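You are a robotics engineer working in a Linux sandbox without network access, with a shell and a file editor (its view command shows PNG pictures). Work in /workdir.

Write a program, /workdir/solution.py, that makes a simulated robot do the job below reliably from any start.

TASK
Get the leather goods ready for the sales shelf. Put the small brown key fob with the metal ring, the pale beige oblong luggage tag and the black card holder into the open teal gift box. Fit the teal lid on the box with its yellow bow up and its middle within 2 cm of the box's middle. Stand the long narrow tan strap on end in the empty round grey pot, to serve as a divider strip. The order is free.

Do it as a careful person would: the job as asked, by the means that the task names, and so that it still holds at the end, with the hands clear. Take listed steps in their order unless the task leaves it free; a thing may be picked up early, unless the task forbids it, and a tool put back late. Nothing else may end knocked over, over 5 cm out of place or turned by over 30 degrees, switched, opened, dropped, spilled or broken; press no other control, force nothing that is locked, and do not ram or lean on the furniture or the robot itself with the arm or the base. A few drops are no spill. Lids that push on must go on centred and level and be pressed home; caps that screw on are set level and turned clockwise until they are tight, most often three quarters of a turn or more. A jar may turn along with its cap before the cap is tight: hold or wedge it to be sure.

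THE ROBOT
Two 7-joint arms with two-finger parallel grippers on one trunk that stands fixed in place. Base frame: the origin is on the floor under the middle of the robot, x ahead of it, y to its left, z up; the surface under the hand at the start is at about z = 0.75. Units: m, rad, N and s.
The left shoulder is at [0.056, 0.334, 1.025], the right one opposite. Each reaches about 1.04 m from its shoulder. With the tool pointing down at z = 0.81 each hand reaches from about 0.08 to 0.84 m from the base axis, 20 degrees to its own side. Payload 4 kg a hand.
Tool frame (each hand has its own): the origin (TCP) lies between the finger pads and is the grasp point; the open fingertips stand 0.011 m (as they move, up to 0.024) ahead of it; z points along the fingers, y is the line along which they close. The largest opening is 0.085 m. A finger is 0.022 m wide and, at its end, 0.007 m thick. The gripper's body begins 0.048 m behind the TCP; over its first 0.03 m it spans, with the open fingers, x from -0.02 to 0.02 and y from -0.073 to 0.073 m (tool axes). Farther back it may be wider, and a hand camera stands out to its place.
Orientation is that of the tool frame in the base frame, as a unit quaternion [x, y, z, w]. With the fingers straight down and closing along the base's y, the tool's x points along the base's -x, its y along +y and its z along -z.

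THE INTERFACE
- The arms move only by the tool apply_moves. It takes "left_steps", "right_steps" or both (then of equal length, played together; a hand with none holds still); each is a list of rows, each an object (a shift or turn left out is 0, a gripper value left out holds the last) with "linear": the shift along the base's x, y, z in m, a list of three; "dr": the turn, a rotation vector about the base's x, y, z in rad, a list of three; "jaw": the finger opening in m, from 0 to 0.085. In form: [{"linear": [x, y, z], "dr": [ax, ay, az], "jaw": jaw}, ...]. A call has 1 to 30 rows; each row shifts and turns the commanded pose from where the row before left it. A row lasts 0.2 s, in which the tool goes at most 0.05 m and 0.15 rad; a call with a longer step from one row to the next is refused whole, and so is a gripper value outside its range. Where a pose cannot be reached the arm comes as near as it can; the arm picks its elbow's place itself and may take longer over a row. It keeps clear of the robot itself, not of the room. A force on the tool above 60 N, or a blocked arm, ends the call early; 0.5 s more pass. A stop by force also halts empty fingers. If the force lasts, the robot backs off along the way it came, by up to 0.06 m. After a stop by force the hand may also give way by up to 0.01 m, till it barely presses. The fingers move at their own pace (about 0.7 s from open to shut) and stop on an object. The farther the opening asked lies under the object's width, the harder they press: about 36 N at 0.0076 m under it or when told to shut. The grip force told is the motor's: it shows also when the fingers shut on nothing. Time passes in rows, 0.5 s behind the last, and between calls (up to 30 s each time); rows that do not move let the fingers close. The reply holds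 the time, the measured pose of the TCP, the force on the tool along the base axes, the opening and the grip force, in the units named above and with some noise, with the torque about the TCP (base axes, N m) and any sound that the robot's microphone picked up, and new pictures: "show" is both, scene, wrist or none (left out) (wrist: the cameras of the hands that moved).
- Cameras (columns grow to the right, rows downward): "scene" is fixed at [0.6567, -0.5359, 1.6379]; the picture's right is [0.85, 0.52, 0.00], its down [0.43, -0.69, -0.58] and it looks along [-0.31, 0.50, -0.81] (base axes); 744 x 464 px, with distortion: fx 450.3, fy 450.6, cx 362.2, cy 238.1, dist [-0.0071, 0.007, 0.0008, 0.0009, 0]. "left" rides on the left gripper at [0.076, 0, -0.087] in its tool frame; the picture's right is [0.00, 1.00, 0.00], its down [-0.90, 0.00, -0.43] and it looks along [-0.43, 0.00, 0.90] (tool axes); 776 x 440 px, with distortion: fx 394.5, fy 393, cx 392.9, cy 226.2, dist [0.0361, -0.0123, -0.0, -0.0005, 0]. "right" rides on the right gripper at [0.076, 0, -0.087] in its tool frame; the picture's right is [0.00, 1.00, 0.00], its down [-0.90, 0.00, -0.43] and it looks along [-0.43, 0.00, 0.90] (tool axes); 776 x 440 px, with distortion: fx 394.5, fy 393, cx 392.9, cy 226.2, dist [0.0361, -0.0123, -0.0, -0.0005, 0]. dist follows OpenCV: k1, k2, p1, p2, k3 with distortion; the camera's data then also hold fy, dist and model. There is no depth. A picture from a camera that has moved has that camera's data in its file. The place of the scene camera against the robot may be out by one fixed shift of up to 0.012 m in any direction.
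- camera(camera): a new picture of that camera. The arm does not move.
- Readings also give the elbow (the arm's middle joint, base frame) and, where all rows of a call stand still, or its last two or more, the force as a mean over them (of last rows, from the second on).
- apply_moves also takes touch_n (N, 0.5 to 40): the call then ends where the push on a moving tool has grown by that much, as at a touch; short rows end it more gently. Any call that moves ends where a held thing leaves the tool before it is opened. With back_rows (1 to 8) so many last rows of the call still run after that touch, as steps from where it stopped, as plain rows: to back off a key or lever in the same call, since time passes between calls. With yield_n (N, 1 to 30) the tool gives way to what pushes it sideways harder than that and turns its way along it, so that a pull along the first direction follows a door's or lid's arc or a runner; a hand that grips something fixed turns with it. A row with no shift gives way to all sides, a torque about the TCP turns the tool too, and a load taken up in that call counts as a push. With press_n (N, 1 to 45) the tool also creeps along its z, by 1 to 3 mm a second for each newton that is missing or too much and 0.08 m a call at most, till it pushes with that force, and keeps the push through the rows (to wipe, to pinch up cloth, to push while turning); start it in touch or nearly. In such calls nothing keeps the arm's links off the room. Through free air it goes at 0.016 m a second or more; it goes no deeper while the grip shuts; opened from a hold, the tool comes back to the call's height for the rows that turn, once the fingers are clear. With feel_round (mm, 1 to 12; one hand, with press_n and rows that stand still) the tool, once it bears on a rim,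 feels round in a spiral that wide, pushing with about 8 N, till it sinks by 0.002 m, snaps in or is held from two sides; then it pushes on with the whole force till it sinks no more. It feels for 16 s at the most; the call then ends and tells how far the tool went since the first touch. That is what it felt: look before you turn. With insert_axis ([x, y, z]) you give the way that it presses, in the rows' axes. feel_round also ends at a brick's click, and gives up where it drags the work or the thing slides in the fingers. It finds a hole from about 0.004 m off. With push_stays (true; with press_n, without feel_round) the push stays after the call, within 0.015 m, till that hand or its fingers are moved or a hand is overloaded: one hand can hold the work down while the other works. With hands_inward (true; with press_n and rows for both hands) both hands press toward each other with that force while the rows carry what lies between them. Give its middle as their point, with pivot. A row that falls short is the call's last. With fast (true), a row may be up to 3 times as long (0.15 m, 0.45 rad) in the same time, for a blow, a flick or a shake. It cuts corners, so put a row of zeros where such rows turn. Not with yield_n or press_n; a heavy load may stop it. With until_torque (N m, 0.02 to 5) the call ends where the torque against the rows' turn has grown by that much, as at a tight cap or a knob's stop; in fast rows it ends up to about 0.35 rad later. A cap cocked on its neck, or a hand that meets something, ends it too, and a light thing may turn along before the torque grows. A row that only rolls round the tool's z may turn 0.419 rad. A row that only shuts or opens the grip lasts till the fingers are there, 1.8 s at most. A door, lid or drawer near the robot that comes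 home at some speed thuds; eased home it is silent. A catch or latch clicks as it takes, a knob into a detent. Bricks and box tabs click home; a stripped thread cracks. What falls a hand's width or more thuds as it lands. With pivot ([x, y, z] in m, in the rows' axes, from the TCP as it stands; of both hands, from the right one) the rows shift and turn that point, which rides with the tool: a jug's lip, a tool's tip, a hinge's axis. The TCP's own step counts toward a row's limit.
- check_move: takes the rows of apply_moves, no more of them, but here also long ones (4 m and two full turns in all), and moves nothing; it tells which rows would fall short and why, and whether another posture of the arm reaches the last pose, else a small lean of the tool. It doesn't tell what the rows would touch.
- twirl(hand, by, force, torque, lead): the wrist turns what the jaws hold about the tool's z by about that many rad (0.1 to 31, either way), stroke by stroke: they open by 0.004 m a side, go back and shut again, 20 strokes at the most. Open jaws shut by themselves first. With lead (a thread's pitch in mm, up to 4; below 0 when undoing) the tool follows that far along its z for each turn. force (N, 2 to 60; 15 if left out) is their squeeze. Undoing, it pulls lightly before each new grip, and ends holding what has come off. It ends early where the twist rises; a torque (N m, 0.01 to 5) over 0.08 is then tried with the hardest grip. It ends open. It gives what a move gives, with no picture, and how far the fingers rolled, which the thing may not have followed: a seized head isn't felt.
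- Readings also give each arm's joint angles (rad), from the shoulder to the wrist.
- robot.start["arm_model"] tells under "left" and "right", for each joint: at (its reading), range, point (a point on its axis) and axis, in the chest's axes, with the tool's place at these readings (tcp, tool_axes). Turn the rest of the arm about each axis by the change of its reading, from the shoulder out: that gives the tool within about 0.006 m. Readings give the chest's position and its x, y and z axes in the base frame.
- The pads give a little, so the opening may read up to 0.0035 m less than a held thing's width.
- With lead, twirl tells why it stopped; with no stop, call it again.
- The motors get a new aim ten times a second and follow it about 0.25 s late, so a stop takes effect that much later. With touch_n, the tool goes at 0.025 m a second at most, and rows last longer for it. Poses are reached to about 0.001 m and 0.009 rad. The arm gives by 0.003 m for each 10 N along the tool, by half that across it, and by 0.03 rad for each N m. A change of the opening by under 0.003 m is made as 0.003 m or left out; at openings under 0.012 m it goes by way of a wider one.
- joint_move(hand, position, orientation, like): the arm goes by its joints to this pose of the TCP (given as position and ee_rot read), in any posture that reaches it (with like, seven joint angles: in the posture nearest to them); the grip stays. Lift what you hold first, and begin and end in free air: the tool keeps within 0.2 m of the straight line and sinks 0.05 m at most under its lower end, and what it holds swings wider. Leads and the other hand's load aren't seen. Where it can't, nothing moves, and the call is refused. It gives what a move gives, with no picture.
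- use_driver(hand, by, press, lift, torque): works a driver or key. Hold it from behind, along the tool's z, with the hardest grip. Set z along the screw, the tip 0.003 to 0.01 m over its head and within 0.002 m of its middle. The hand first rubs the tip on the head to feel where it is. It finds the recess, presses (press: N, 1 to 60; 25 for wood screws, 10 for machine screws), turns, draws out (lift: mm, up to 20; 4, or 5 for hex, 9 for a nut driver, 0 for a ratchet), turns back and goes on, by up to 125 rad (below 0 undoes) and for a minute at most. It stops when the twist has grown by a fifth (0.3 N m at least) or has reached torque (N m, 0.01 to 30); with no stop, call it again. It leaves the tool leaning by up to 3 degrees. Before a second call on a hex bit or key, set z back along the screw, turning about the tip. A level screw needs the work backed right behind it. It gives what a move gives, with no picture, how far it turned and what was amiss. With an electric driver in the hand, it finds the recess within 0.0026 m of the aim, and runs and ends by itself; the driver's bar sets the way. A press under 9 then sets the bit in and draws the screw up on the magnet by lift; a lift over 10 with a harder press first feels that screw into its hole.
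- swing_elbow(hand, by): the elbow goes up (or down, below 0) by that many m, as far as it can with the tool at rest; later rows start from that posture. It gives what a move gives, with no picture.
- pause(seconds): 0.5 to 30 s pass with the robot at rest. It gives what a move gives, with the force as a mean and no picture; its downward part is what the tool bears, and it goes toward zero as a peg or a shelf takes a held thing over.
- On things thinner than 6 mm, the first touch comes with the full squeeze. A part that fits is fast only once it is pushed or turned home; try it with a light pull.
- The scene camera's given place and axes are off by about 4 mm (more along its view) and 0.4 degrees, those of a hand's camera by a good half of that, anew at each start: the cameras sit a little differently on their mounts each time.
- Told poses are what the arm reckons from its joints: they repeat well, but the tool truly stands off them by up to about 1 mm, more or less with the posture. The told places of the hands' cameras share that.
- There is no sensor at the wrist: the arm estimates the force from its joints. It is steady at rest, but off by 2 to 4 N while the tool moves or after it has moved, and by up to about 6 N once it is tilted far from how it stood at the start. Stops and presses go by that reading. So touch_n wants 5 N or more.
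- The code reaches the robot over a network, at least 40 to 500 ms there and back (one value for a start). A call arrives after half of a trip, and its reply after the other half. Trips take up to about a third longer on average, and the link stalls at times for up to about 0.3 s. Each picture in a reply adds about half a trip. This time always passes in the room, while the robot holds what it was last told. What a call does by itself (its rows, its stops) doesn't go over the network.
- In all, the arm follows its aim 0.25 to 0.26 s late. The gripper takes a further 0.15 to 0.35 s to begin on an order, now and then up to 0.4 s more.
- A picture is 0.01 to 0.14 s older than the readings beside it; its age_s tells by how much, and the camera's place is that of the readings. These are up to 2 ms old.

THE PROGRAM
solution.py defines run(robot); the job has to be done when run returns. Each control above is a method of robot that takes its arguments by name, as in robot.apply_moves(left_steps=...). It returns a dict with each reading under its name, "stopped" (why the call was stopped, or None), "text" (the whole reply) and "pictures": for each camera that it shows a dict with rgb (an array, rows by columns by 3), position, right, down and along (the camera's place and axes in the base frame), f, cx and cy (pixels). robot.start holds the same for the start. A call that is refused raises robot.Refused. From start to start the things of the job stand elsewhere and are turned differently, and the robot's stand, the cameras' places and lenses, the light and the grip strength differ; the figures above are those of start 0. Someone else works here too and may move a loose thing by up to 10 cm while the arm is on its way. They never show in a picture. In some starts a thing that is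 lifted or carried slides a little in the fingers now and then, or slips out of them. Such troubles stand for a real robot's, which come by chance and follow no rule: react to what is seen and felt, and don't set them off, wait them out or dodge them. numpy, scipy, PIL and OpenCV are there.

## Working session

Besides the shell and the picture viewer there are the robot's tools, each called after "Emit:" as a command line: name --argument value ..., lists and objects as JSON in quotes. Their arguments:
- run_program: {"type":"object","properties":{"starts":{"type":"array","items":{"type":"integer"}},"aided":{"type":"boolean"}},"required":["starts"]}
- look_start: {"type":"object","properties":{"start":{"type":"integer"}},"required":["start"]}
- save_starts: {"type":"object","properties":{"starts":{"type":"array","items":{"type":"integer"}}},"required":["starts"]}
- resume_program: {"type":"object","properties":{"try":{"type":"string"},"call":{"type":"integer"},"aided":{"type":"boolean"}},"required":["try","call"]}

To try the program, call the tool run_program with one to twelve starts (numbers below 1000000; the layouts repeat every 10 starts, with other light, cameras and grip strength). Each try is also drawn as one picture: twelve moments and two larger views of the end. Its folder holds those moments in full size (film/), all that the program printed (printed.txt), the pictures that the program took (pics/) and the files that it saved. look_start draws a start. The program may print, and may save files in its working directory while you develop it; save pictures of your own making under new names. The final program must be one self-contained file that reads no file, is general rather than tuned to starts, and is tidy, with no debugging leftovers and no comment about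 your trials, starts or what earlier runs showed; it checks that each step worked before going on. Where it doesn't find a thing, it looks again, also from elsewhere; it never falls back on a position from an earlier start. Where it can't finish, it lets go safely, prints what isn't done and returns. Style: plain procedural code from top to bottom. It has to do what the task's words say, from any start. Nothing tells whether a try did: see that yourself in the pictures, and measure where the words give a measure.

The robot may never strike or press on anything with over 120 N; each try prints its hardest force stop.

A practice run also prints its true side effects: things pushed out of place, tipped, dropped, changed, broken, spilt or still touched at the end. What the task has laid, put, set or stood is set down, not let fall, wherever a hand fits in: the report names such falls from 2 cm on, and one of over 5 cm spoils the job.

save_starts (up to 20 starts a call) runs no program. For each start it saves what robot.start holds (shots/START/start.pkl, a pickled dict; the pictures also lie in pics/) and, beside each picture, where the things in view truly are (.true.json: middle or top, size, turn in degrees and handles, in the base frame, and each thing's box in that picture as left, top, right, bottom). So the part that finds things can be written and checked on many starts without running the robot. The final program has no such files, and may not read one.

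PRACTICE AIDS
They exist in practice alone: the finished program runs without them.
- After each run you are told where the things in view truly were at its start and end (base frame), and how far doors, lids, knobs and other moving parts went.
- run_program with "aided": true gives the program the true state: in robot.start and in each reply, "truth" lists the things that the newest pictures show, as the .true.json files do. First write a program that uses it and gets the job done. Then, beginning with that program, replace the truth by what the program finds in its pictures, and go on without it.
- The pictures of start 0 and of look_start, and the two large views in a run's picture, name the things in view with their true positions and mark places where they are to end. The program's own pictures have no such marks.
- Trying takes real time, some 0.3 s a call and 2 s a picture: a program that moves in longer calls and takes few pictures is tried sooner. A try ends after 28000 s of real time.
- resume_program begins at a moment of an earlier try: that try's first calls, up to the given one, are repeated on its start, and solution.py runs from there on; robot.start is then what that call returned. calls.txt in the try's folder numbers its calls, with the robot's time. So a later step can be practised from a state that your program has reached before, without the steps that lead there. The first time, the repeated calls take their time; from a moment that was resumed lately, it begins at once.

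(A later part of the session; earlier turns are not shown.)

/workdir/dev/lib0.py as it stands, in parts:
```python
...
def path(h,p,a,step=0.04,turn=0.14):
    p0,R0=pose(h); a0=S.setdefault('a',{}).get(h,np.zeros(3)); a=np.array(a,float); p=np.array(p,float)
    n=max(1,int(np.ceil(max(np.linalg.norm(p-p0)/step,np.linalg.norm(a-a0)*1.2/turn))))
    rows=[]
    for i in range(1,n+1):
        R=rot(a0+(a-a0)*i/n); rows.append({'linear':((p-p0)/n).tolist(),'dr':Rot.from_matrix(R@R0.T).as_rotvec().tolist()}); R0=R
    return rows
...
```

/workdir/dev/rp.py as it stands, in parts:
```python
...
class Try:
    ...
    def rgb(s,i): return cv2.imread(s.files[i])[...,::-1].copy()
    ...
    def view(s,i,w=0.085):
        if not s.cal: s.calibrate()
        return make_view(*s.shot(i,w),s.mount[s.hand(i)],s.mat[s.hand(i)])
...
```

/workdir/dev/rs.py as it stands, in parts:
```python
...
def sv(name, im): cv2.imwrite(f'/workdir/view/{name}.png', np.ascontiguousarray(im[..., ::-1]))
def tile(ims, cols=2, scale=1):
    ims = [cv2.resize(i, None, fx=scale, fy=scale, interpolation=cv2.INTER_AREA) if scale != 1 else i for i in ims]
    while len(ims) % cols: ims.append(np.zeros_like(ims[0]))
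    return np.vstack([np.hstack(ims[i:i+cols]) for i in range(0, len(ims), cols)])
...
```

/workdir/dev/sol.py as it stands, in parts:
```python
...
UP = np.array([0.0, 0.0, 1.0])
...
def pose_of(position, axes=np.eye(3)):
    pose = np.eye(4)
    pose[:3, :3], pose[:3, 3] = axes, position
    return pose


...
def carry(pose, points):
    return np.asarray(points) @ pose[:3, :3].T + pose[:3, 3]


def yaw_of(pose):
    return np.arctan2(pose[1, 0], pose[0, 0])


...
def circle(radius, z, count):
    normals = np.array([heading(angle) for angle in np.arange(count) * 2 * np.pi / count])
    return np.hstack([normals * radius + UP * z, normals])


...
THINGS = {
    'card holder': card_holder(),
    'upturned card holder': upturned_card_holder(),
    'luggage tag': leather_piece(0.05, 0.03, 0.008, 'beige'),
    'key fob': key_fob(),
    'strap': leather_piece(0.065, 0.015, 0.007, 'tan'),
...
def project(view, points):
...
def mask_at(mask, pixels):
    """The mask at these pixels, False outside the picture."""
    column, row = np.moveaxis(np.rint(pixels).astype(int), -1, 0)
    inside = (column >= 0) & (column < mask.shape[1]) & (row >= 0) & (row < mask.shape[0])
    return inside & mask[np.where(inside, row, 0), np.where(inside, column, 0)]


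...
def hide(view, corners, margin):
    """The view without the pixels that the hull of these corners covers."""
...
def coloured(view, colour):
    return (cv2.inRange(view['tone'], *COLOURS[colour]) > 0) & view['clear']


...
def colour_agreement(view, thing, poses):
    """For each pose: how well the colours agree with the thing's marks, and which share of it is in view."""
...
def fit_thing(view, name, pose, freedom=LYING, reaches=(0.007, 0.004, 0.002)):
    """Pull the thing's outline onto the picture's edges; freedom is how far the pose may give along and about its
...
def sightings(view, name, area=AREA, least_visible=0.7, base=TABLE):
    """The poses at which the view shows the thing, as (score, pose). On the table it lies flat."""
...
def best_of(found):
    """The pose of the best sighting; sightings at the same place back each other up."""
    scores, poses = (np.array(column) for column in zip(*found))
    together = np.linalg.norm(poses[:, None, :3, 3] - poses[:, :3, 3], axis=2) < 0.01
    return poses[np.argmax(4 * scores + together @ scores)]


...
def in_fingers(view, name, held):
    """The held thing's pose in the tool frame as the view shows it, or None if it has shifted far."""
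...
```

```bash
cd /workdir && sed -n 950,1410p dev/sol.py
```

```text
                stance = np.r_[spot - corners[corners[:, 2] < corners[:, 2].min() + 0.001].mean(0), angles]
                placed = carry(stance_pose(stance), fist)
                placed = np.vstack([placed, placed + shift / 2, placed + shift])
                free = room(job, placed, stack)
                if free > 0.002:
                    found.append((cost - 20 * min(free, 0.015) + abs(sum(lean)) / 3 + abs(turned - 1.9) / 50
                                  + risk(job, placed) + failures(tried, stance, 0.5) / 2, stance, shift))
    return sorted(found, key=lambda slide: slide[0])


def placing_yaw(job, hand, position):
    """The yaw at which the load was taken, or the nearest that leaves the wrist room to turn at this position."""
    return np.clip(job['loads'][hand]['from'][3], *sorted(wrist_yaw(hand, position, turned) for turned in (1.7, 4.5)))


def loaded_points(job, hand):
    load = job['loads'][hand]
    return np.vstack([hand_points(GRIPS[load['name']]['width']), carry(load['held'], THINGS[load['name']]['body'])])


def hazard(job, hand, path):
    """A cost for carrying the load along the path. Every step counts: the more, the higher it is and the less open
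    and within reach the table on which the load would land if it slipped."""
    name, held = job['loads'][hand]['name'], job['loads'][hand]['held']
    places = swept(path, held[None, :3, 3])
    lengths, heights = np.linalg.norm(np.diff(places, axis=0), axis=2) + 0.001, places[1:, :, 2] - TABLE
    scatter = THINGS[name]['half'][0] + 0.2 * heights[..., None]
    ring = np.vstack([circle(0.5, 0, 6), circle(1, 0, 12)])[:, :3] * scatter
    ground = (places[1:] + ring - heights[..., None] * UP).reshape(-1, 3)
    far = np.min([np.hypot(*from_shoulder(either, ground)[:, :2].T) for either in SIDE], 0) > REACH
    tall = gaps(job['where'], ground, [*GOODS, *FACES, 'strap', name]) < 0.005
    taken = ~is_open(job, ground, [name]) + 2 * (tall | far)
    return np.sum(lengths * (0.02 + 0.6 * heights + taken.reshape(len(lengths), -1).mean(1, keepdims=True)))


def within_stretch(hand, path, shortest=0.27, longest=0.73):
    stretch = np.linalg.norm(from_shoulder(hand, swept(path, [-0.31 * UP])), axis=-1)
    return shortest < stretch.min() and stretch.max() < longest


def routes(job, hand, ending):
    """Paths that lift the load and carry it level to the stances of the ending, best first, as (cost, path)."""
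    start, found = job['aim'][hand], []
    first = at_height(start, ending[0][2])
    way = ending[0] - first
    aside = heading(np.arctan2(way[1], way[0]) + np.pi / 2)
    cost = hazard(job, hand, [start, first]) + hazard(job, hand, ending[:1] + ending[:-1])
    for share in (0.1, 0.3, 0.5, 0.7, 0.9):
        for offset in np.arange(-0.24, 0.25, 0.03):
            leg = [first, shifted(first + share * way, aside * offset), ending[0]]
            if abs(offset) < 0.02 + np.linalg.norm(way[:2]) and within_stretch(hand, leg):
                found.append((cost + hazard(job, hand, leg), leg[:2] + ending))
    return sorted(found, key=lambda route: route[0])


def is_clear(job, hand, path):
    """Whether the hand and its load pass the known things, and go low only where the table is open."""
    points, skip = swept(path, loaded_points(job, hand)).reshape(-1, 3), [job['loads'][hand]['name']]
    low = points[points[:, 2] < TABLE + 0.07]
    return room(job, points, skip) > 0.01 and (not len(low) or is_open(job, low, skip).mean() > 0.9)


def midway_stance(job, hand):
    """The stance that sets the load down on open table, where both hands have room and a short way to it."""
    start, name, found = job['aim'][hand], job['loads'][hand]['name'], []
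    points = carry(stance_pose(start), loaded_points(job, hand))
    for place in lattice(np.arange(0.34, 0.66, 0.02), np.arange(-0.24, 0.25, 0.02), [start[2]]):
        placed = points + place - start[:3]
        spans = [np.hypot(*from_shoulder(either, place)[:2]) for either in SIDE]
        surroundings = is_open(job, place + patch(0.09, 0.09, 0, 9, 9), [name]).mean()
        if max(spans) < REACH - 0.03 and room(job, placed, [name]) > 0.02:
            found.append((max(spans) - 2 * surroundings, np.r_[place, start[3:]]))
    return min(found, key=lambda spot: spot[0], default=(0, start))[1]


def box_entry(job, hand):
    """The stance in which the fingers and their load stand on the box's floor, along its diagonal.
    Fingers that are too wide apart for that go in square to the walls, as deep as they fit."""
    name, held = job['loads'][hand]['name'], job['loads'][hand]['held']
    box, width, found = job['where']['box'], GRIPS[name]['width'] + 0.007, []
    whole, wide = hand_points(width), width > 0.075
    points = np.vstack([whole[whole[:, 2] > fingertip(width) - 0.095], carry(held, THINGS[name]['body'])])
    middle = nearest(yaw_of(box) + (0 if wide else np.pi / 4), np.pi / 2, placing_yaw(job, hand, box[:3, 3]))
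    for yaw in [middle] if wide else middle + np.arange(-0.12, 0.13, 0.02):
        inside = points @ stance_pose(np.r_[0, 0, 0, yaw, 0, 0])[:3, :3].T @ box[:3, :3]
        low, high = inside.min(0), inside.max(0)
        height = RIM - TABLE - 0.031 + fingertip(width) if wide else FLOOR - low[2]
        found.append(((high - low)[:2].max(), np.r_[carry(box, [*-(low + high)[:2] / 2, height]), yaw, 0, 0]))
    return min(found, key=lambda entry: entry[0])[1]


def over_box(job, hand):
    return shifted(box_entry(job, hand), (RIM + 0.02 - TABLE - FLOOR) * UP)


def box_entries(job, hand):
    """Endings that bring the load broadside over the middle of a wall, and turn it only over the box's mouth."""
    entry, above, found = box_entry(job, hand), over_box(job, hand), []
    outside = 0.085 + THINGS[job['loads'][hand]['name']]['half'][1]
    for way in yaw_of(job['where']['box']) + np.arange(4) * np.pi / 2:
        square = np.r_[above[:3], nearest(way + np.pi / 2, np.pi, entry[3]), 0, 0]
        found.append([shifted(square, heading(way) * outside), square, above, entry])
    return found


def pot_entries(job, hand):
    """Endings that bring the held strap to a spot near the pot, turn it upright about its foot and stand it in
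    there, leaning a little away from the hand."""
    pot, points, found = job['where']['pot'][:3, 3], loaded_points(job, hand), []
    ends = carry(job['loads'][hand]['held'], [[-0.065, 0, 0.0015], [0.065, 0, 0.0015]])
    foot, head = sorted(ends, key=lambda end: end[0])
    level, upright = job['aim'][hand][4], np.pi / 2 - LEAN - np.arctan2(foot[2] - head[2], head[0] - foot[0])
    inward = -heading(wrist_yaw(hand, pot, 0))
    for yaw in wrist_yaw(hand, pot, np.arange(1.0, 5.4, 0.3)):
        for spot in (-0.056 * heading(yaw), 0.12 * inward, 0.22 * inward):
            for height in (0.035, 0.14):
                ending = []
                for away, z, share in ((1, height, 0), (1, max(height, 0.06), 0.25), (1, max(height, 0.1), 0.5),
                                       (0.55, 0.105, 0.75), (0, 0.1, 1), (0, FLOOR + 0.001, 1)):
                    place = pot - 0.004 * heading(yaw) + away * spot + UP * z
                    stance = np.r_[place, yaw, level + share * (upright - level), 0]
                    ending.append(shifted(stance, -stance_pose(stance)[:3, :3] @ foot))
                free = room(job, carry(stance_pose(ending[-1]), points), ['strap', 'pot'])
                if free > 0.012 and within_stretch(hand, ending[-2:], 0.32, 0.68) and within_stretch(hand, ending):
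                    found.append(ending)
    return found


# ---------------------------------------------------------------- taking and putting

def lower(job, hand, stance, beyond):
    """Go straight down to the stance and at most so far beyond it, until the hand feels a touch; an early touch
    counts only if it comes again. Returns how far above the stance it stopped, or infinity if it left the line."""
    for _ in range(3):
        start = at_height(job['aim'][hand], stance[2] + 0.012)
        if job['aim'][hand][2] <= start[2] or move(job, hand, start, step=0.005, touch=7):
            move(job, hand, at_height(start, stance[2] - beyond), step=0.002, touch=6)
        early = touched(job) and job['aim'][hand][2] > stance[2] + 0.003
        if not early or not move(job, hand, shifted(job['aim'][hand], -0.005 * UP), step=0.002, touch=7):
            break
    gap = tool_pose(job, hand)[:3, 3] - stance[:3]
    return gap[2] if np.hypot(*gap[:2]) < 0.006 else np.inf


def make_room(job, hand, name, height=0.01):
    """Slide a flat piece to open table under the shut fingertips, if they meet it below this height."""
    job['failed'] = []
    for _, stance, shift in slides(job, hand, name)[:12]:
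        above, end = at_height(stance, CLEAR - 0.03), shifted(stance, shift)
        if in_reach(job, hand, [above, stance, end, at_height(end, CLEAR)]):
            job['slid'].append((job['where'][name][:3, 3], stance, shift))
            if travel(job, hand, above, 0.0) and lower(job, hand, stance, 0.008) < height:
                pressing = shifted(job['aim'][hand], -0.0025 * UP)
                move(job, hand, pressing)
                move(job, hand, shifted(pressing, shift), step=0.005)
                job['where'][name] = pose_of(shift) @ job['where'][name]
            rise(job, hand)
            return


def in_fingers(view, name, held):
    """The held thing's pose in the tool frame as the view shows it, or None if it has shifted far."""
    pose, quality, _ = fit_thing(view, name, view['tool'] @ held, GRIPPED if name == 'lid' else LYING,
                                 (0.009, 0.005, 0.003, 0.002) if name == 'lid' else (0.007, 0.004))
    now = np.linalg.inv(view['tool']) @ pose
    change = np.linalg.inv(held) @ now
    steady = np.linalg.norm(change[:3, 3]) < 0.014 and Rotation.from_matrix(change[:3, :3]).magnitude() < 0.1
    return now if quality > 0.5 and steady else None


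def close_on(job, hand, name, stance):
    """Lower the open fingers round the thing, make sure that it is between them and shut them. True if they hold it."""
    grip, pose = GRIPS[name], job['where'][name]
    if not travel(job, hand, at_height(stance, max(CLEAR - 0.03, stance[2] + 0.05)), grip['open']):
        return False
    raised = lower(job, hand, stance, 0.006)
    if raised > 0.009:
        return False
    pose = pose_of(UP * raised) @ pose if raised > 0.002 and name != 'lid' else pose
    seen, quality, visible = fit_thing(past_tall_things(job, look(job, hand), name), name, pose, reaches=(0.005, 0.003))
    if visible < 0.4:
        seen = pose
    elif quality < 0.3 or np.any(abs(carry(np.linalg.inv(pose), seen[:3, 3])[:2]) > (0.007, 0.004)):
        return False
    advance = (fingertip(grip['width']) - fingertip(grip['open'])) * np.cos(stance[4])
    move(job, hand, shifted(job['aim'][hand], UP * (advance + (0.001 if grip['z'] else -0.0005))))
    set_jaw(job, hand, 0.0)
    held = np.linalg.inv(tool_pose(job, hand)) @ seen
    held[1, 3] = 0
    job['loads'][hand] = {'name': name, 'from': job['aim'][hand], 'held': held}
    job['moved'].add(name)
    return holds(job, hand, name)


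def take(job, name, target):
    """Grip the thing where it lies. Returns the hand that has it, if that hand can bring it to the target."""
    before, hand = job['where'][name][:3, 3], choose_hand(job, name, target)
    rest(job, other(hand))
    rest(job, hand)
    stance = choose_grasp(job, hand, name)
    view = look_over(job, hand, name, wrist_yaw(hand, before, 1) if stance is None else stance[3])
    found = (view is not None or search(job, name)) and name in job['where']
    if not found or np.linalg.norm(job['where'][name][:3, 3] - before) > 0.03:
        return None
    stance = choose_grasp(job, hand, name)
    if stance is None:
        if name != 'lid':
            make_room(job, hand, name)
    elif not close_on(job, hand, name, stance):
        job['failed'].append(stance)
    elif span(job, hand, target) > REACH > span(job, other(hand), target):
        hand_over(job, hand)
    else:
        return hand
    return None


def bring(job, hand, endings):
    """Carry the load in one go, by the best route that is clear and in reach, to the last stance but one of an ending.
    Returns that ending's last stance if the hand got there."""
    start = job['aim'][hand]
    choices = [routes(job, hand, ending) for ending in endings if is_clear(job, hand, ending[:-1])]
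    for choice in sorted(filter(None, choices), key=lambda choice: choice[0][0]):
        path = next((path for _, path in choice[:12] if is_clear(job, hand, path[:3])), None)
        if path is not None and in_reach(job, hand, path):
            lift = shifted(start, 0.007 * UP), shifted(start, 0.02 * UP)
            return path[-1] if move(job, hand, *lift, *path[:-1]) else None
    job['failed'].append(start)
    return None


def hand_over(job, hand):
    """Carry the load to where the other hand can take it; that is then its place to be put back."""
    stance = midway_stance(job, hand)
    if bring(job, hand, [[shifted(stance, (RIM + 0.02 - TABLE) * UP), stance]]) is not None:
        job['loads'][hand]['from'] = stance


def let_go(job, hand, width):
    """Open the fingers so far and lift the hand clear. The load is noted as lying under the hand."""
    load = job['loads'].pop(hand)
    pose = tool_pose(job, hand) @ load['held']
    job['where'][load['name']] = flat_pose(np.r_[pose[:2, 3], TABLE], yaw_of(pose))
    set_jaw(job, hand, width)
    rise(job, hand)


def put_back(job, hand):
    """Set down what the hand still has where it was taken from."""
    load, height = job['loads'][hand], max(CLEAR, job['aim'][hand][2])
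    for stance in (job['aim'][hand], load['from'], load['from']):
        if grips(job, hand) and np.linalg.norm(job['aim'][hand][:2] - load['from'][:2]) > 0.005:
            move(job, hand, at_height(stance, height))
            settle(job, hand)
    if grips(job, hand):
        lower(job, hand, load['from'], 0.004)
    let_go(job, hand, min(0.085, opening(job, hand) + 0.012))


def look_past_load(job, hand, stance):
    """From the stance, measure how the load lies in the fingers and where the box stands. The load is put back if
    the box has gone, or if it is the lid and hangs askew. True if all is as expected."""
    load, before = job['loads'][hand], job['where']['box']
    if np.linalg.norm(job['aim'][hand] - stance) > 0.003:
        rise(job, hand, stance[2])
        move(job, hand, stance)
    view = look(job, hand)
    held = in_fingers(view, load['name'], load['held'])
    if not holds(job, hand, load['name']) or (held is None and load['name'] == 'lid'):
        put_back(job, hand)
        return False
    if held is not None:
        load['held'] = held
    view = hide(view, carry(view['tool'] @ load['held'], THINGS[load['name']]['body']), 3)
    pose, quality, visible = fit_thing(view, 'box', before)
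    if quality > 0.35 and visible > 0.15:
        job['where']['box'] = pose
    elif not notice(job, view, 'box', 0.4):
        put_back(job, hand)
        search(job, 'box')
        return False
    return np.linalg.norm(job['where']['box'][:3, 3] - before[:3, 3]) < 0.01


def home_in(job, hand, stance, step=0.04, touch=None):
    """Go to the stance and make up for what the arm is then off by. True if the hand got there."""
    if not move(job, hand, stance, step=step, touch=touch):
        return False
    settle(job, hand)
    return move(job, hand, stance)


def lay_in_box(job, hand):
    """Set the hand's load down on what is in the box."""
    name = job['loads'][hand]['name']
    for most in (0.012, 0.012, 0.012, 0.025, 0.04, 0.05):
        if hand in job['loads'] and look_past_load(job, hand, over_box(job, hand)):
            stance = shifted(box_entry(job, hand), 0.01 * UP)
            if home_in(job, hand, over_box(job, hand)) and lower(job, hand, stance, 0.014) < most:
                let_go(job, hand, GRIPS[name]['width'] + 0.007)


def hand_at(job, name):
    return min(SIDE, key=lambda hand: np.linalg.norm(job['aim'][hand][:2] - job['where'][name][:2, 3]))


def lies_in_box(job, name):
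    """Whether the piece's colour shows in the box, seen from above."""
    hand = hand_at(job, 'box')
    view = look_over(job, hand, 'box', job['aim'][hand][3])
    if view is None and search(job, 'box'):
        view = look_over(job, hand, 'box', job['aim'][hand][3])
    if view is None:
        return False
    if THINGS[name]['colour'] == 'black':
        return np.mean(light_at(view, carry(job['where']['box'], patch(0.058, 0.058, FLOOR, 40, 40))) < -1.15) > 0.15
    mouth = project(view, carry(job['where']['box'], patch(0.057, 0.057, RIM - TABLE, 50, 50)))
    return mask_at(coloured(view, THINGS[name]['colour']), mouth).mean() > 14 * np.prod(THINGS[name]['half'])


def pack(job, name):
    hand = take(job, name, 'box')
    if hand and bring(job, hand, box_entries(job, hand)) is not None:
        lay_in_box(job, hand)


def lid_stance(job, hand, z, offset=(0, 0)):
    """The stance that holds the lid level and square over the box, with its lower edge at the height z."""
    box, tool = job['where']['box'], np.linalg.inv(job['loads'][hand]['held'])
    middle, yaw = np.r_[carry(box, [*offset, 0])[:2], z], placing_yaw(job, hand, box[:3, 3])
    stances = [stance_of(flat_pose(middle, yaw_of(box) + quarter * np.pi / 2) @ tool, yaw) for quarter in range(4)]
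    return min(stances, key=lambda stance: abs(stance[3] - yaw))


def lid_lookout(job, hand):
    """The stance from which the camera sees the box's rim under the held lid."""
    stance = lid_stance(job, hand, RIM + 0.09)
    return drawn_in(hand, shifted(stance, heading(stance[3]) * 0.012))


def fit_lid(job, hand):
    """Lower the held lid over the rim and press it home. Where it catches on the rim, lift it and aim anew."""
    for offset in ((0, 0), (0, 0), (0, 0), (0.001, 0.001), (-0.001, -0.001), (0.001, -0.001), (-0.001, 0.001)):
        if hand not in job['loads'] or not look_past_load(job, hand, lid_lookout(job, hand)):
            continue
        stance = lid_stance(job, hand, RIM + 0.004, offset)
        seat = stance[2] - 0.004 - LID_DEPTH
        if move(job, hand, shifted(stance, 0.025 * UP)) and home_in(job, hand, stance, 0.005, 6):
            move(job, hand, at_height(stance, seat - 0.006), step=0.002, touch=5)
        if job['reading']['stopped'] and tool_pose(job, hand)[2, 3] < seat + LID_DEPTH / 2:
            move(job, hand, shifted(job['aim'][hand], -0.004 * UP), step=0.002)
            move(job, hand, shifted(job['aim'][hand], 0.004 * UP), step=0.002)
            let_go(job, hand, GRIPS['lid']['open'])


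def lid_is_on(job, name):
    """Whether the lid sits level on the box, all the way down."""
    hand = hand_at(job, 'box')
    if name not in job['where'] or (look_over(job, hand, name, job['aim'][hand][3]) is None and not search(job, name)):
        return False
    lid = job['where'][name]
    return abs(lid[2, 3] - RIM + LID_DEPTH) < 0.005 and lid[2, 2] > np.cos(0.06)


def close_box(job, name):
    hand = take(job, name, 'box')
    if hand and bring(job, hand, [[lid_lookout(job, hand), lid_stance(job, hand, RIM - LID_DEPTH)]]) is not None:
        fit_lid(job, hand)


def lean_strap(job, hand, view):
    """If the view shows that the strap has swung upright in the fingers, ease it off the floor and lean it again."""
    seen, _, _ = fit_thing(view, 'strap', view['tool'] @ job['loads'][hand]['held'], GRIPPED, (0.02, 0.01, 0.005))
    if seen[2, 2] < 0.4 * LEAN:
        start = job['aim'][hand]
        turned = start - [0, 0, 0, 0, LEAN / 2, 0]
        end = shifted(turned, 0.02 * (stance_pose(start) - stance_pose(turned))[:3, 2] - 0.001 * UP)
        move(job, hand, shifted(start, 0.006 * UP), shifted(end, 0.006 * UP), end, step=0.001)


def set_in_pot(job, hand, stance):
    """Lower the upright strap to the stance; let go if it got there and the pot's dark inside shows round its foot."""
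    if lower(job, hand, stance, 0) < 0.008:
        view = look(job, hand)
        if np.mean(light_at(view, carry(job['where']['pot'], patch(0.018, 0.018, FLOOR, 12, 12))) < -1.6) > 0.5:
            lean_strap(job, hand, view)
            let_go(job, hand, 0.05)
    rise(job, hand, TABLE + 0.26)


def strap_stands(job, name):
    """Whether the strap shows in the pot's dark mouth, seen from above."""
    pot, hand = job['where']['pot'], hand_at(job, 'pot')
    mouth = patch(0.03, 0.03, THINGS['pot']['height'], 31, 31)
    mouth = carry(pot, mouth[np.hypot(*mouth[:, :2].T) < 0.029])
    for yaw in wrist_yaw(hand, pot[:3, 3], np.array([2.6, 1.6, 0.6])):
        view = look_down(job, hand, pot[:3, 3] - 0.05 * heading(yaw), yaw)
        shown = mask_at(coloured(view, 'shaded tan'), project(view, mouth)).mean()
        if shown > 0.02 and np.mean(light_at(view, mouth) < -1.3) > 0.15:
            return True
    return False


def stand_strap(job, name):
    hand = choose_hand(job, 'pot', name)
    if look_over(job, hand, 'pot', wrist_yaw(hand, job['where']['pot'][:3, 3], 1.2)) is None and not search(job, 'pot'):
        return
    hand = take(job, name, 'pot')
    stance = bring(job, hand, pot_entries(job, hand)) if hand else None
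    if stance is not None:
        set_in_pot(job, hand, stance)


def achieve(job, name, target, step, check):
    """Repeat a step, as long as the thing and its target can be found, until the check shows it there. True if so."""
    job['failed'], deadline = [], job['reading']['t'] + PATIENCE
    while job['reading']['t'] < deadline:
        if not all(thing in job['where'] or search(job, thing) for thing in (target, name)):
            break
        step(job, name)
        for hand in list(job['loads']):
            put_back(job, hand)
        if name in FACES:
            name = next((face for face in FACES if face in job['where']), name)
        if name in job['moved'] and near(job, name, target) and check(job, name):
            return True
        if name not in job['where']:
            break
    return target in job['where'] and check(job, name)


def run(robot):
    job = {
        'robot': robot, 'reading': robot.start,
        'aim': {}, 'loads': {},                         # for each hand: its commanded stance and what it holds
        'mount': {}, 'mat': {},                         # for each camera: its offset and the tone of the mat
        'survey': [], 'surveyed': {}, 'table': False,   # the first views, the poses in them, the map of bare table
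        'where': {}, 'moved': set(),                    # the things' poses, and those that a hand has gripped
        'failed': [], 'slid': []}                       # the grasps that failed and the slides made
    undone = [*GOODS, 'lid', 'strap']
    for hand in SIDE:
        job['aim'][hand] = stance_of(tool_pose(job, hand), 0)
    try:
        survey(job)
        for name in GOODS:
            if achieve(job, name, 'box', pack, lies_in_box):
                undone.remove(name)
        if achieve(job, 'lid', 'box', close_box, lid_is_on):
            undone.remove('lid')
        if achieve(job, 'strap', 'pot', stand_strap, strap_stands):
            undone.remove('strap')
    except robot.Refused as refusal:
        print('The robot refused a move:', refusal)
    for hand in list(job['loads']):
        put_back(job, hand)
    for hand in SIDE:
        rest(job, hand)
    if undone:
        print('Not in place:', ', '.join(undone))
    else:
        print('The goods are in the closed box and the strap stands in the pot.')
```

```bash
cd /workdir && cat dev/rp.py && ls runs/038_start515 | head && python dev/rp.py 038_start515 40 41 42 43 44 46 && head -c 1500 runs/038_start515/calls.txt
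```

```text
# replay the pictures of a clean try
import sys, glob, json, os, numpy as np, cv2
sys.path.insert(0,'/workdir/dev')
import sol
from sol import *
from rs import sv, tile, label, draw, edges
np.set_printoptions(precision=4, suppress=True, linewidth=200)
def cam_in_tool(run, hand):
    j=json.load(open(f'/workdir/runs/{run}/pics/000_{hand}.json'))
    return j
class Try:
    def __init__(s, run):
        s.run=run
        s.files=sorted([f for f in glob.glob(f'/workdir/runs/{run}/pics/*.png') if not os.path.basename(f).startswith('000_')], key=lambda f:int(os.path.basename(f).split('_')[0]))
        s.cal=None
    def hand(s,i): return os.path.basename(s.files[i]).split('_')[1][:-4]
    def rgb(s,i): return cv2.imread(s.files[i])[...,::-1].copy()
    def shot(s,i,w=0.085):
        p=json.load(open(s.files[i][:-3]+'json')); p['rgb']=s.rgb(i)
        A=np.array([p['right'],p['down'],p['along']]).T
        a=np.arcsin(0.4331); M=np.array([[0,1,0],[-np.cos(a),0,-np.sin(a)],[-np.sin(a),0,np.cos(a)]]).T
        R=Rotation.from_matrix(A@M.T).as_matrix()
        return p, pose_of(np.array(p['position'])-R@[0.0763,0,-0.087],R), w
    def calibrate(s):
        s.mat={}; s.mount={}
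        for h in SIDE:
            ids=[i for i in range(10) if s.hand(i)==h]
            views=[make_view(*s.shot(i),np.zeros(6),np.zeros(3)) for i in ids]
            s.mat[h],s.mount[h]=mat_tone(views),find_mount(views)
        s.cal=True
    def view(s,i,w=0.085):
        if not s.cal: s.calibrate()
        return make_view(*s.shot(i,w),s.mount[s.hand(i)],s.mat[s.hand(i)])
if __name__=='__main__':
    t=Try(sys.argv[1]); ids=[int(a) for a in sys.argv[2:]]
    for i in ids: print(i, t.hand(i), stance_of(t.shot(i)[1],0))
    sv('s', tile([label(t.rgb(i), i) for i in ids], 2 if len(ids) < 7 else 3, 1 if len(ids) < 7 else 0.66))
calls.txt
film
film.png
pics
printed.txt
solution.py
40 right [ 0.5389 -0.3687  0.9904 -1.271   0.0082 -0.0006]
41 right [ 0.4086  0.1532  0.9899 -0.0519  0.001  -0.0021]
42 right [ 0.3952  0.1948  0.7748 -1.2308 -0.097  -0.    ]
43 right [ 0.5372 -0.3681  0.9895 -1.2786  0.0012 -0.0011]
44 right [ 0.408   0.155   0.989  -0.0501  0.0018 -0.0002]
46 right [ 0.4053  0.2044  0.9891 -0.0022  0.0055 -0.0013]
1 1.2 s apply_moves
2 2.2 s pause
3 2.3 s camera
4 3.4 s pause
5 3.6 s camera
6 5.8 s apply_moves
7 6.9 s pause
8 7.0 s camera
9 8.1 s pause
10 8.1 s camera
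11 14.1 s apply_moves
12 15.1 s pause
13 15.2 s camera
14 16.3 s pause
15 16.4 s camera
16 17.8 s apply_moves
17 18.9 s pause
18 18.9 s camera
19 20.0 s pause
20 20.1 s camera
21 25.3 s apply_moves
22 26.3 s pause
23 26.4 s camera
24 27.5 s pause
25 27.6 s camera
26 30.0 s apply_moves
27 39.4 s joint_move
28 44.7 s joint_move
29 44.8 s check_move
30 46.2 s apply_moves
31 47.2 s pause
32 47.3 s camera
33 47.5 s check_move
34 48.5 s apply_moves
35 55.2 s apply_moves
36 56.0 s apply_moves
37 58.7 s apply_moves
38 59.8 s pause
39 59.9 s camera
40 60.7 s apply_moves
41 62.4 s apply_moves
42 62.8 s check_move
43 68.8 s apply_moves
44 69.9 s pause
45 70.0 s camera
46 70.8 s apply_moves
47 71.9 s pause
48 72.7 s apply_moves
49 77.1 s apply_moves
50 80.5 s apply_moves
51 82.0 s apply_moves
52 84.2 s apply_moves
53 85.5 s apply_moves
54 86.5 s pause
55 86.6 s camera
56 89.1 s apply_moves
57 90.7 s apply_moves
58 91.7 s pause
59 91.8 s camera
60 94.2 s check_move
61 96.4 s apply_moves
62 102.9 s apply_moves
63 105.3 s apply_moves
64 106.1 s apply_moves
65 108.1 s apply_moves
66 110.3 s apply_moves
67 112.2 s apply_moves
68 112.3 s check_move
69 113.7 s apply_moves
70 114.7 s pause
71 114.8 s camera
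72 115.4 s check_move
73 116.3 s apply_moves
74 122.9 s apply_moves
75 123.7 s apply_moves
76 126.3 s apply_moves
77 127.3 s pause
78 12
```

View /workdir/view/s.png

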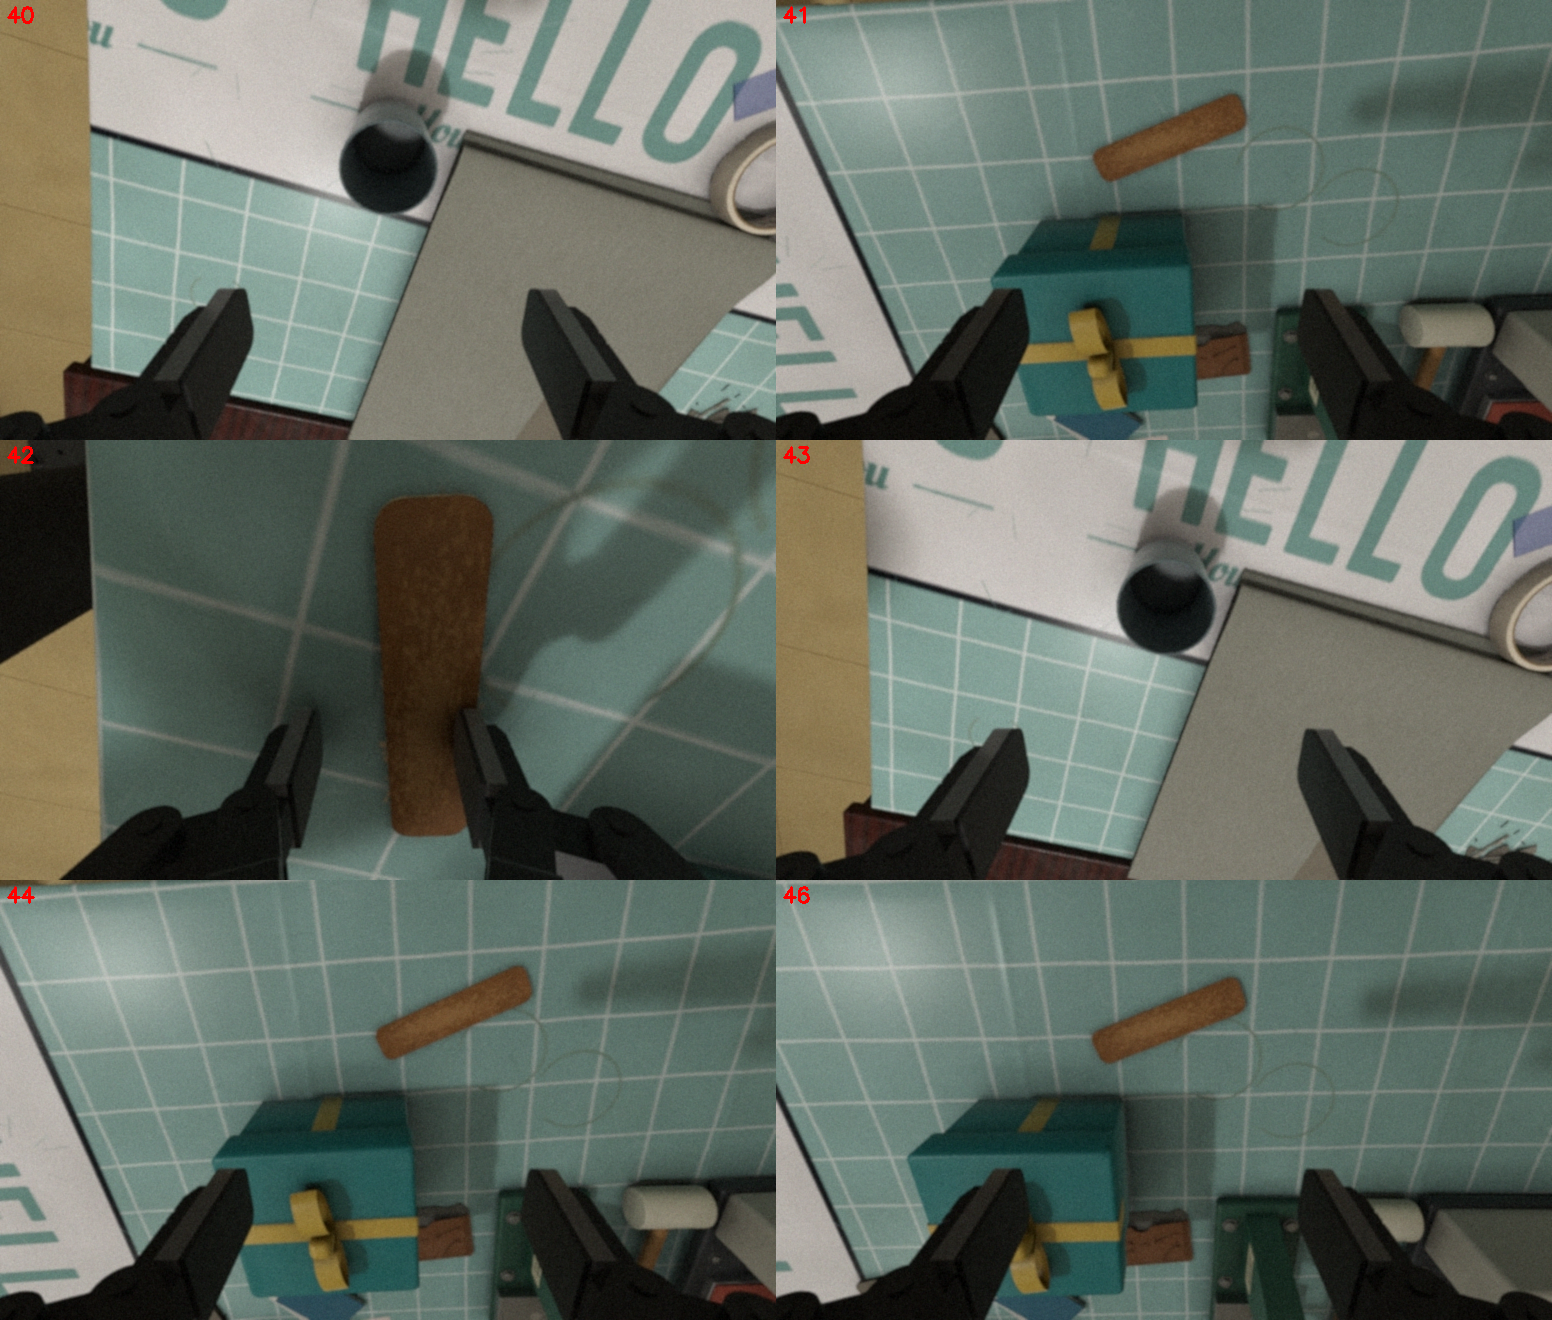

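```bash
cd /workdir && python dev/rp.py 038_start515 23 24 25 26 27 28 29 30 31 32 33 34 35 36 37 38 39; cat runs/038_start515/printed.txt | head -30
```

```text
23 left [ 0.5429  0.0996  0.9892 -2.3482  0.0017 -0.0013]
24 right [ 0.4334 -0.2204  0.9906 -2.5427  0.0083 -0.0035]
25 right [ 0.4333 -0.2198  0.8009 -2.5428  0.0039 -0.0016]
26 right [ 0.5301  0.0976  0.9904 -2.9903  0.0068  0.0003]
27 left [ 0.4732  0.0997  0.9905  0.0076 -0.0003 -0.0038]
28 right [ 0.4332 -0.2212  0.9891 -2.5419  0.0016  0.0003]
29 right [ 0.4335 -0.2208  0.8008 -2.5421  0.0057 -0.0021]
30 right [ 0.5298  0.0977  0.9895 -3.0007  0.0084 -0.0044]
31 left [0.4714 0.1005 0.9895 0.0044 0.0053 0.002 ]
32 right [ 0.4343 -0.2202  0.9889 -2.5235  0.0049 -0.0039]
33 right [ 0.4352 -0.2203  0.8008 -2.5225  0.0057 -0.0047]
34 right [ 0.531   0.0982  0.9896 -2.9892  0.0083 -0.0024]
35 left [ 0.4721  0.0999  0.9899  0.0029 -0.0011 -0.0018]
36 right [ 0.4376 -0.221   0.9892 -2.5251  0.003  -0.0002]
37 right [ 0.4366 -0.2206  0.801  -2.5252  0.0061 -0.0021]
38 right [ 0.5296  0.0973  0.9897 -2.9956  0.0096 -0.0022]
39 right [ 0.5405  0.0977  0.9883 -3.005   0.0022  0.0002]
Not in place: strap
```

View /workdir/view/s.png

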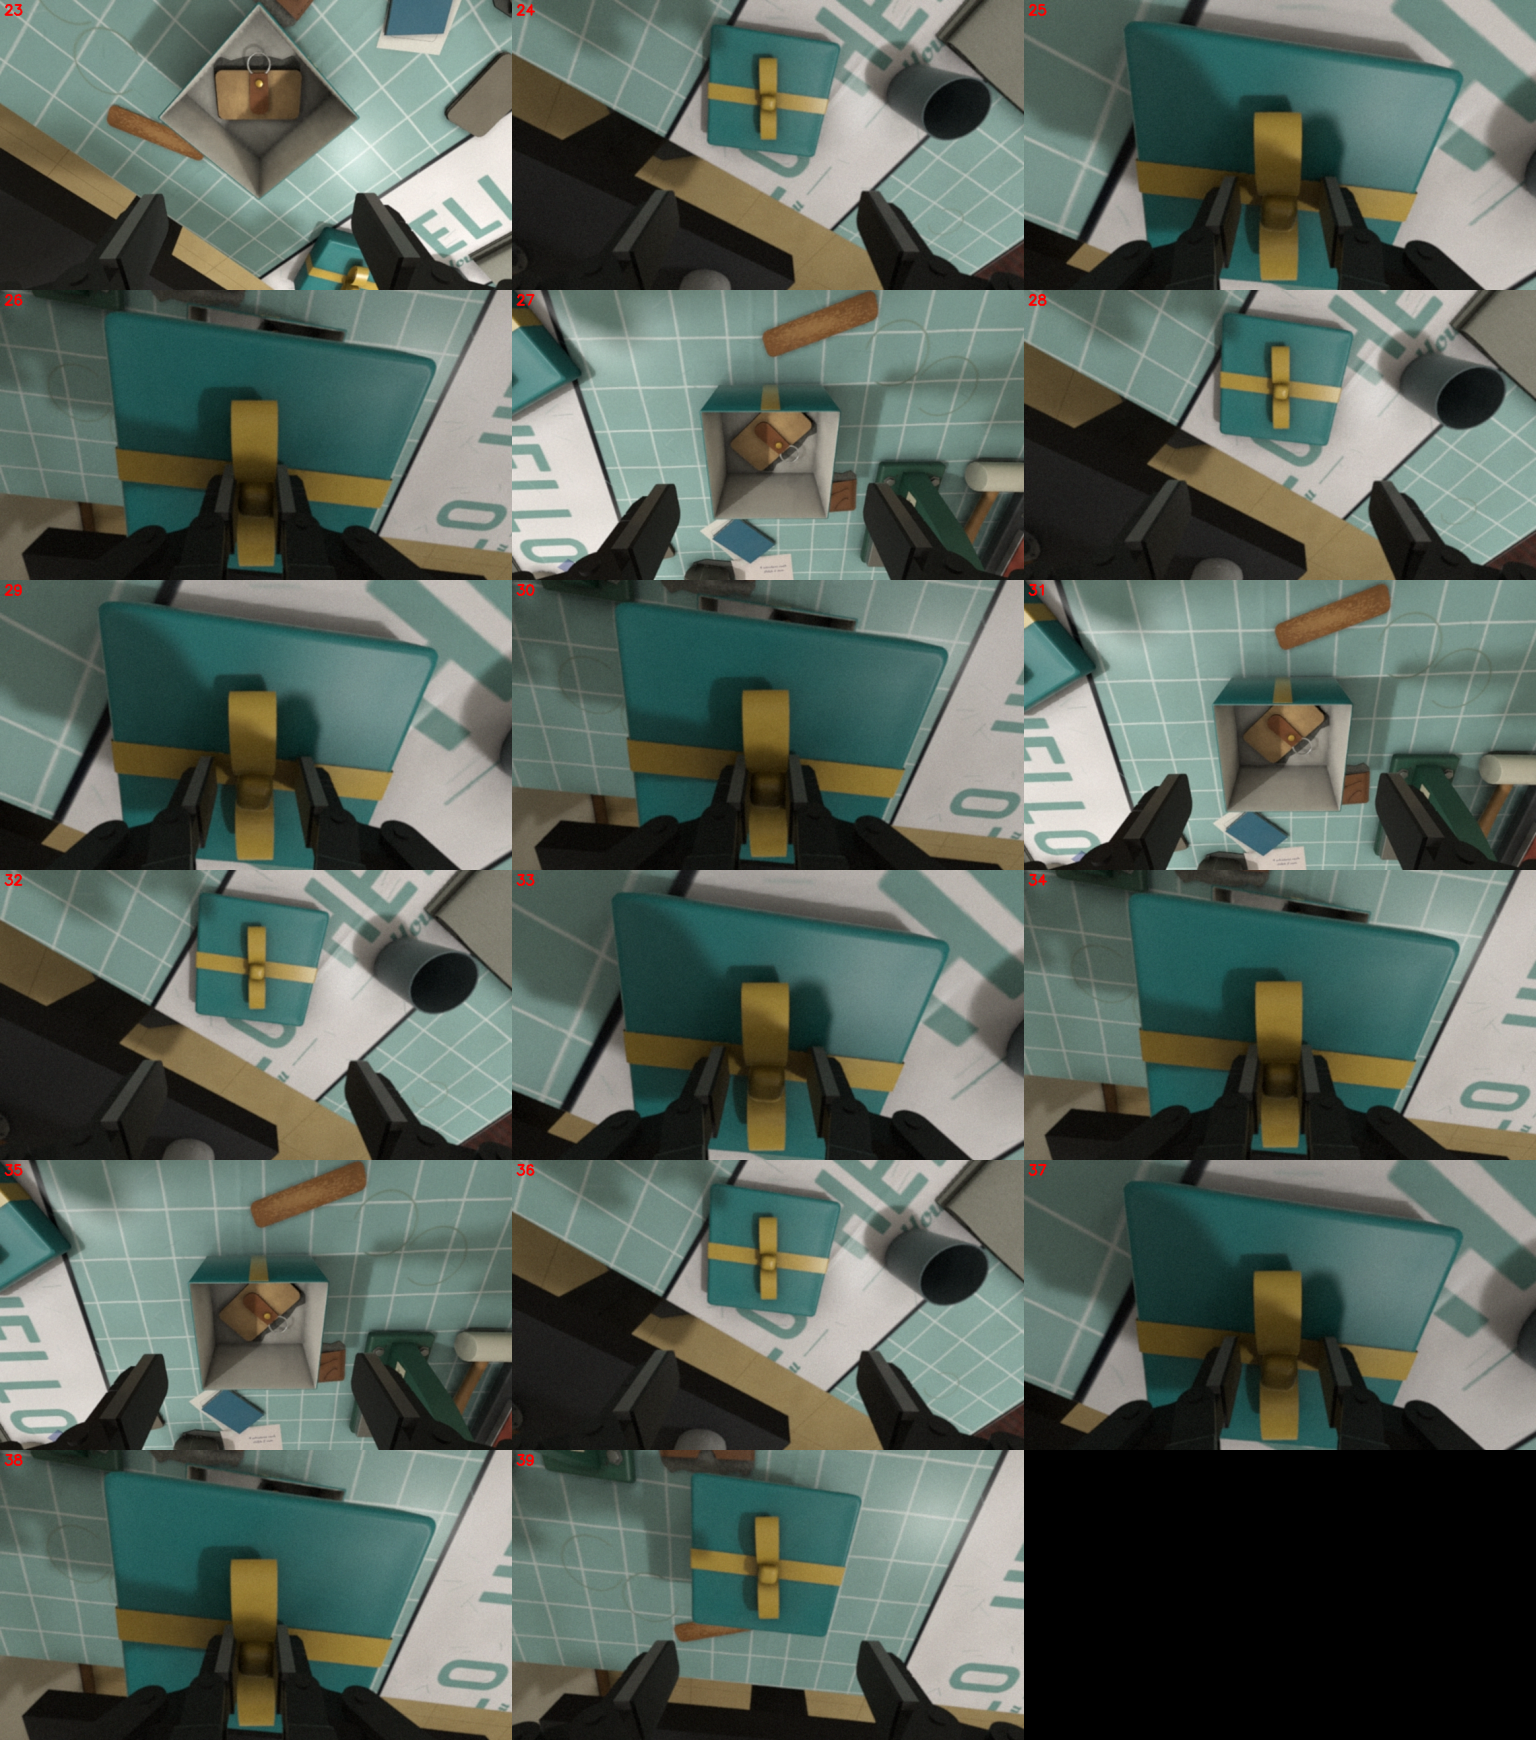

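```bash
cd /workdir && cat > dev/t515.py <<'EOF'
import sys; sys.path.insert(0,'/workdir/dev')
from rp import *
t=Try('038_start515')
ims=[]
for a,b,c,boxshot in ((24,25,26,23),(28,29,30,27),(32,33,34,31),(36,37,38,35)):
    box=best_of(sightings(t.view(boxshot),'box'))
    lid=best_of(sightings(t.view(a),'lid'))
    v=t.view(b,0.04); seen,q,vis=fit_thing(v,'lid',lid,reaches=(0.005,0.003))
    held=np.linalg.inv(pose_of(v['tool'][:3,3]+UP*0.003,v['tool'][:3,:3]))@seen; held[1,3]=0
    v=t.view(c,0.018); h=in_fingers(v,'lid',held)
    print(c,'box',box[:3,3],yaw_of(box),'held',None if h is None else h[:3,3])
    if h is None: h=held
    v=hide(v,carry(v['tool']@h,THINGS['lid']['body']),3)
    pose,q,vis=fit_thing(v,'box',box)
    print('   ',pose[:3,3],yaw_of(pose),'q',q,'vis',vis, 'colour',colour_agreement(v,THINGS['box'],pose[None]))
    for pts,col,wanted in THINGS['box']['marks']:
        px=project(v,carry(pose,pts)); cl=mask_at(v['clear'],px); print('      ',col,wanted,cl.sum(),(cl&(mask_at(coloured(v,col),px)==wanted)).sum())
    im=t.rgb(c); 
    for p in project(v,carry(pose,THINGS['box']['edge'][:,:3])): cv2.circle(im,tuple(int(x) for x in p),1,(255,0,0),-1)
    ims.append(cv2.resize(im[:140,200:600],None,fx=2,fy=2))
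sv('s',tile(ims,2,1))
EOF
python dev/t515.py
```

```text
26 box [0.542  0.0994 0.75  ] 0.002461932104933988 held [-0.0004 -0.      0.0528]
    [0.5416 0.1    0.75  ] -0.0006612141181539797 q 0.2222222222222222 vis 0.28125 colour (array([0.2222]), array([0.3056]))
       grey True 11 3
       mat False 0 0
       grey False 14 9
30 box [0.542  0.0998 0.75  ] 0.0018678734941849984 held [-0.0003 -0.      0.0522]
    [0.5416 0.0996 0.75  ] 0.00027368860891403677 q 0.3333333333333333 vis 0.28125 colour (array([0.3333]), array([0.3056]))
       grey True 11 5
       mat False 0 0
       grey False 14 9
34 box [0.542  0.0999 0.75  ] 0.0019445715594936241 held [-0.0009 -0.0001  0.0525]
    [0.5415 0.1    0.75  ] -0.00041743895276013013 q 0.3333333333333333 vis 0.275 colour (array([0.3333]), array([0.3056]))
       grey True 11 5
       mat False 0 0
       grey False 14 9
38 box [0.5417 0.0999 0.75  ] 0.0023488050762708905 held [-0.0001  0.0001  0.0527]
    [0.5415 0.0999 0.75  ] -0.0004259159377740886 q 0.4444444444444444 vis 0.28125 colour (array([0.4444]), array([0.3056]))
       grey True 11 7
       mat False 0 0
       grey False 14 9
```

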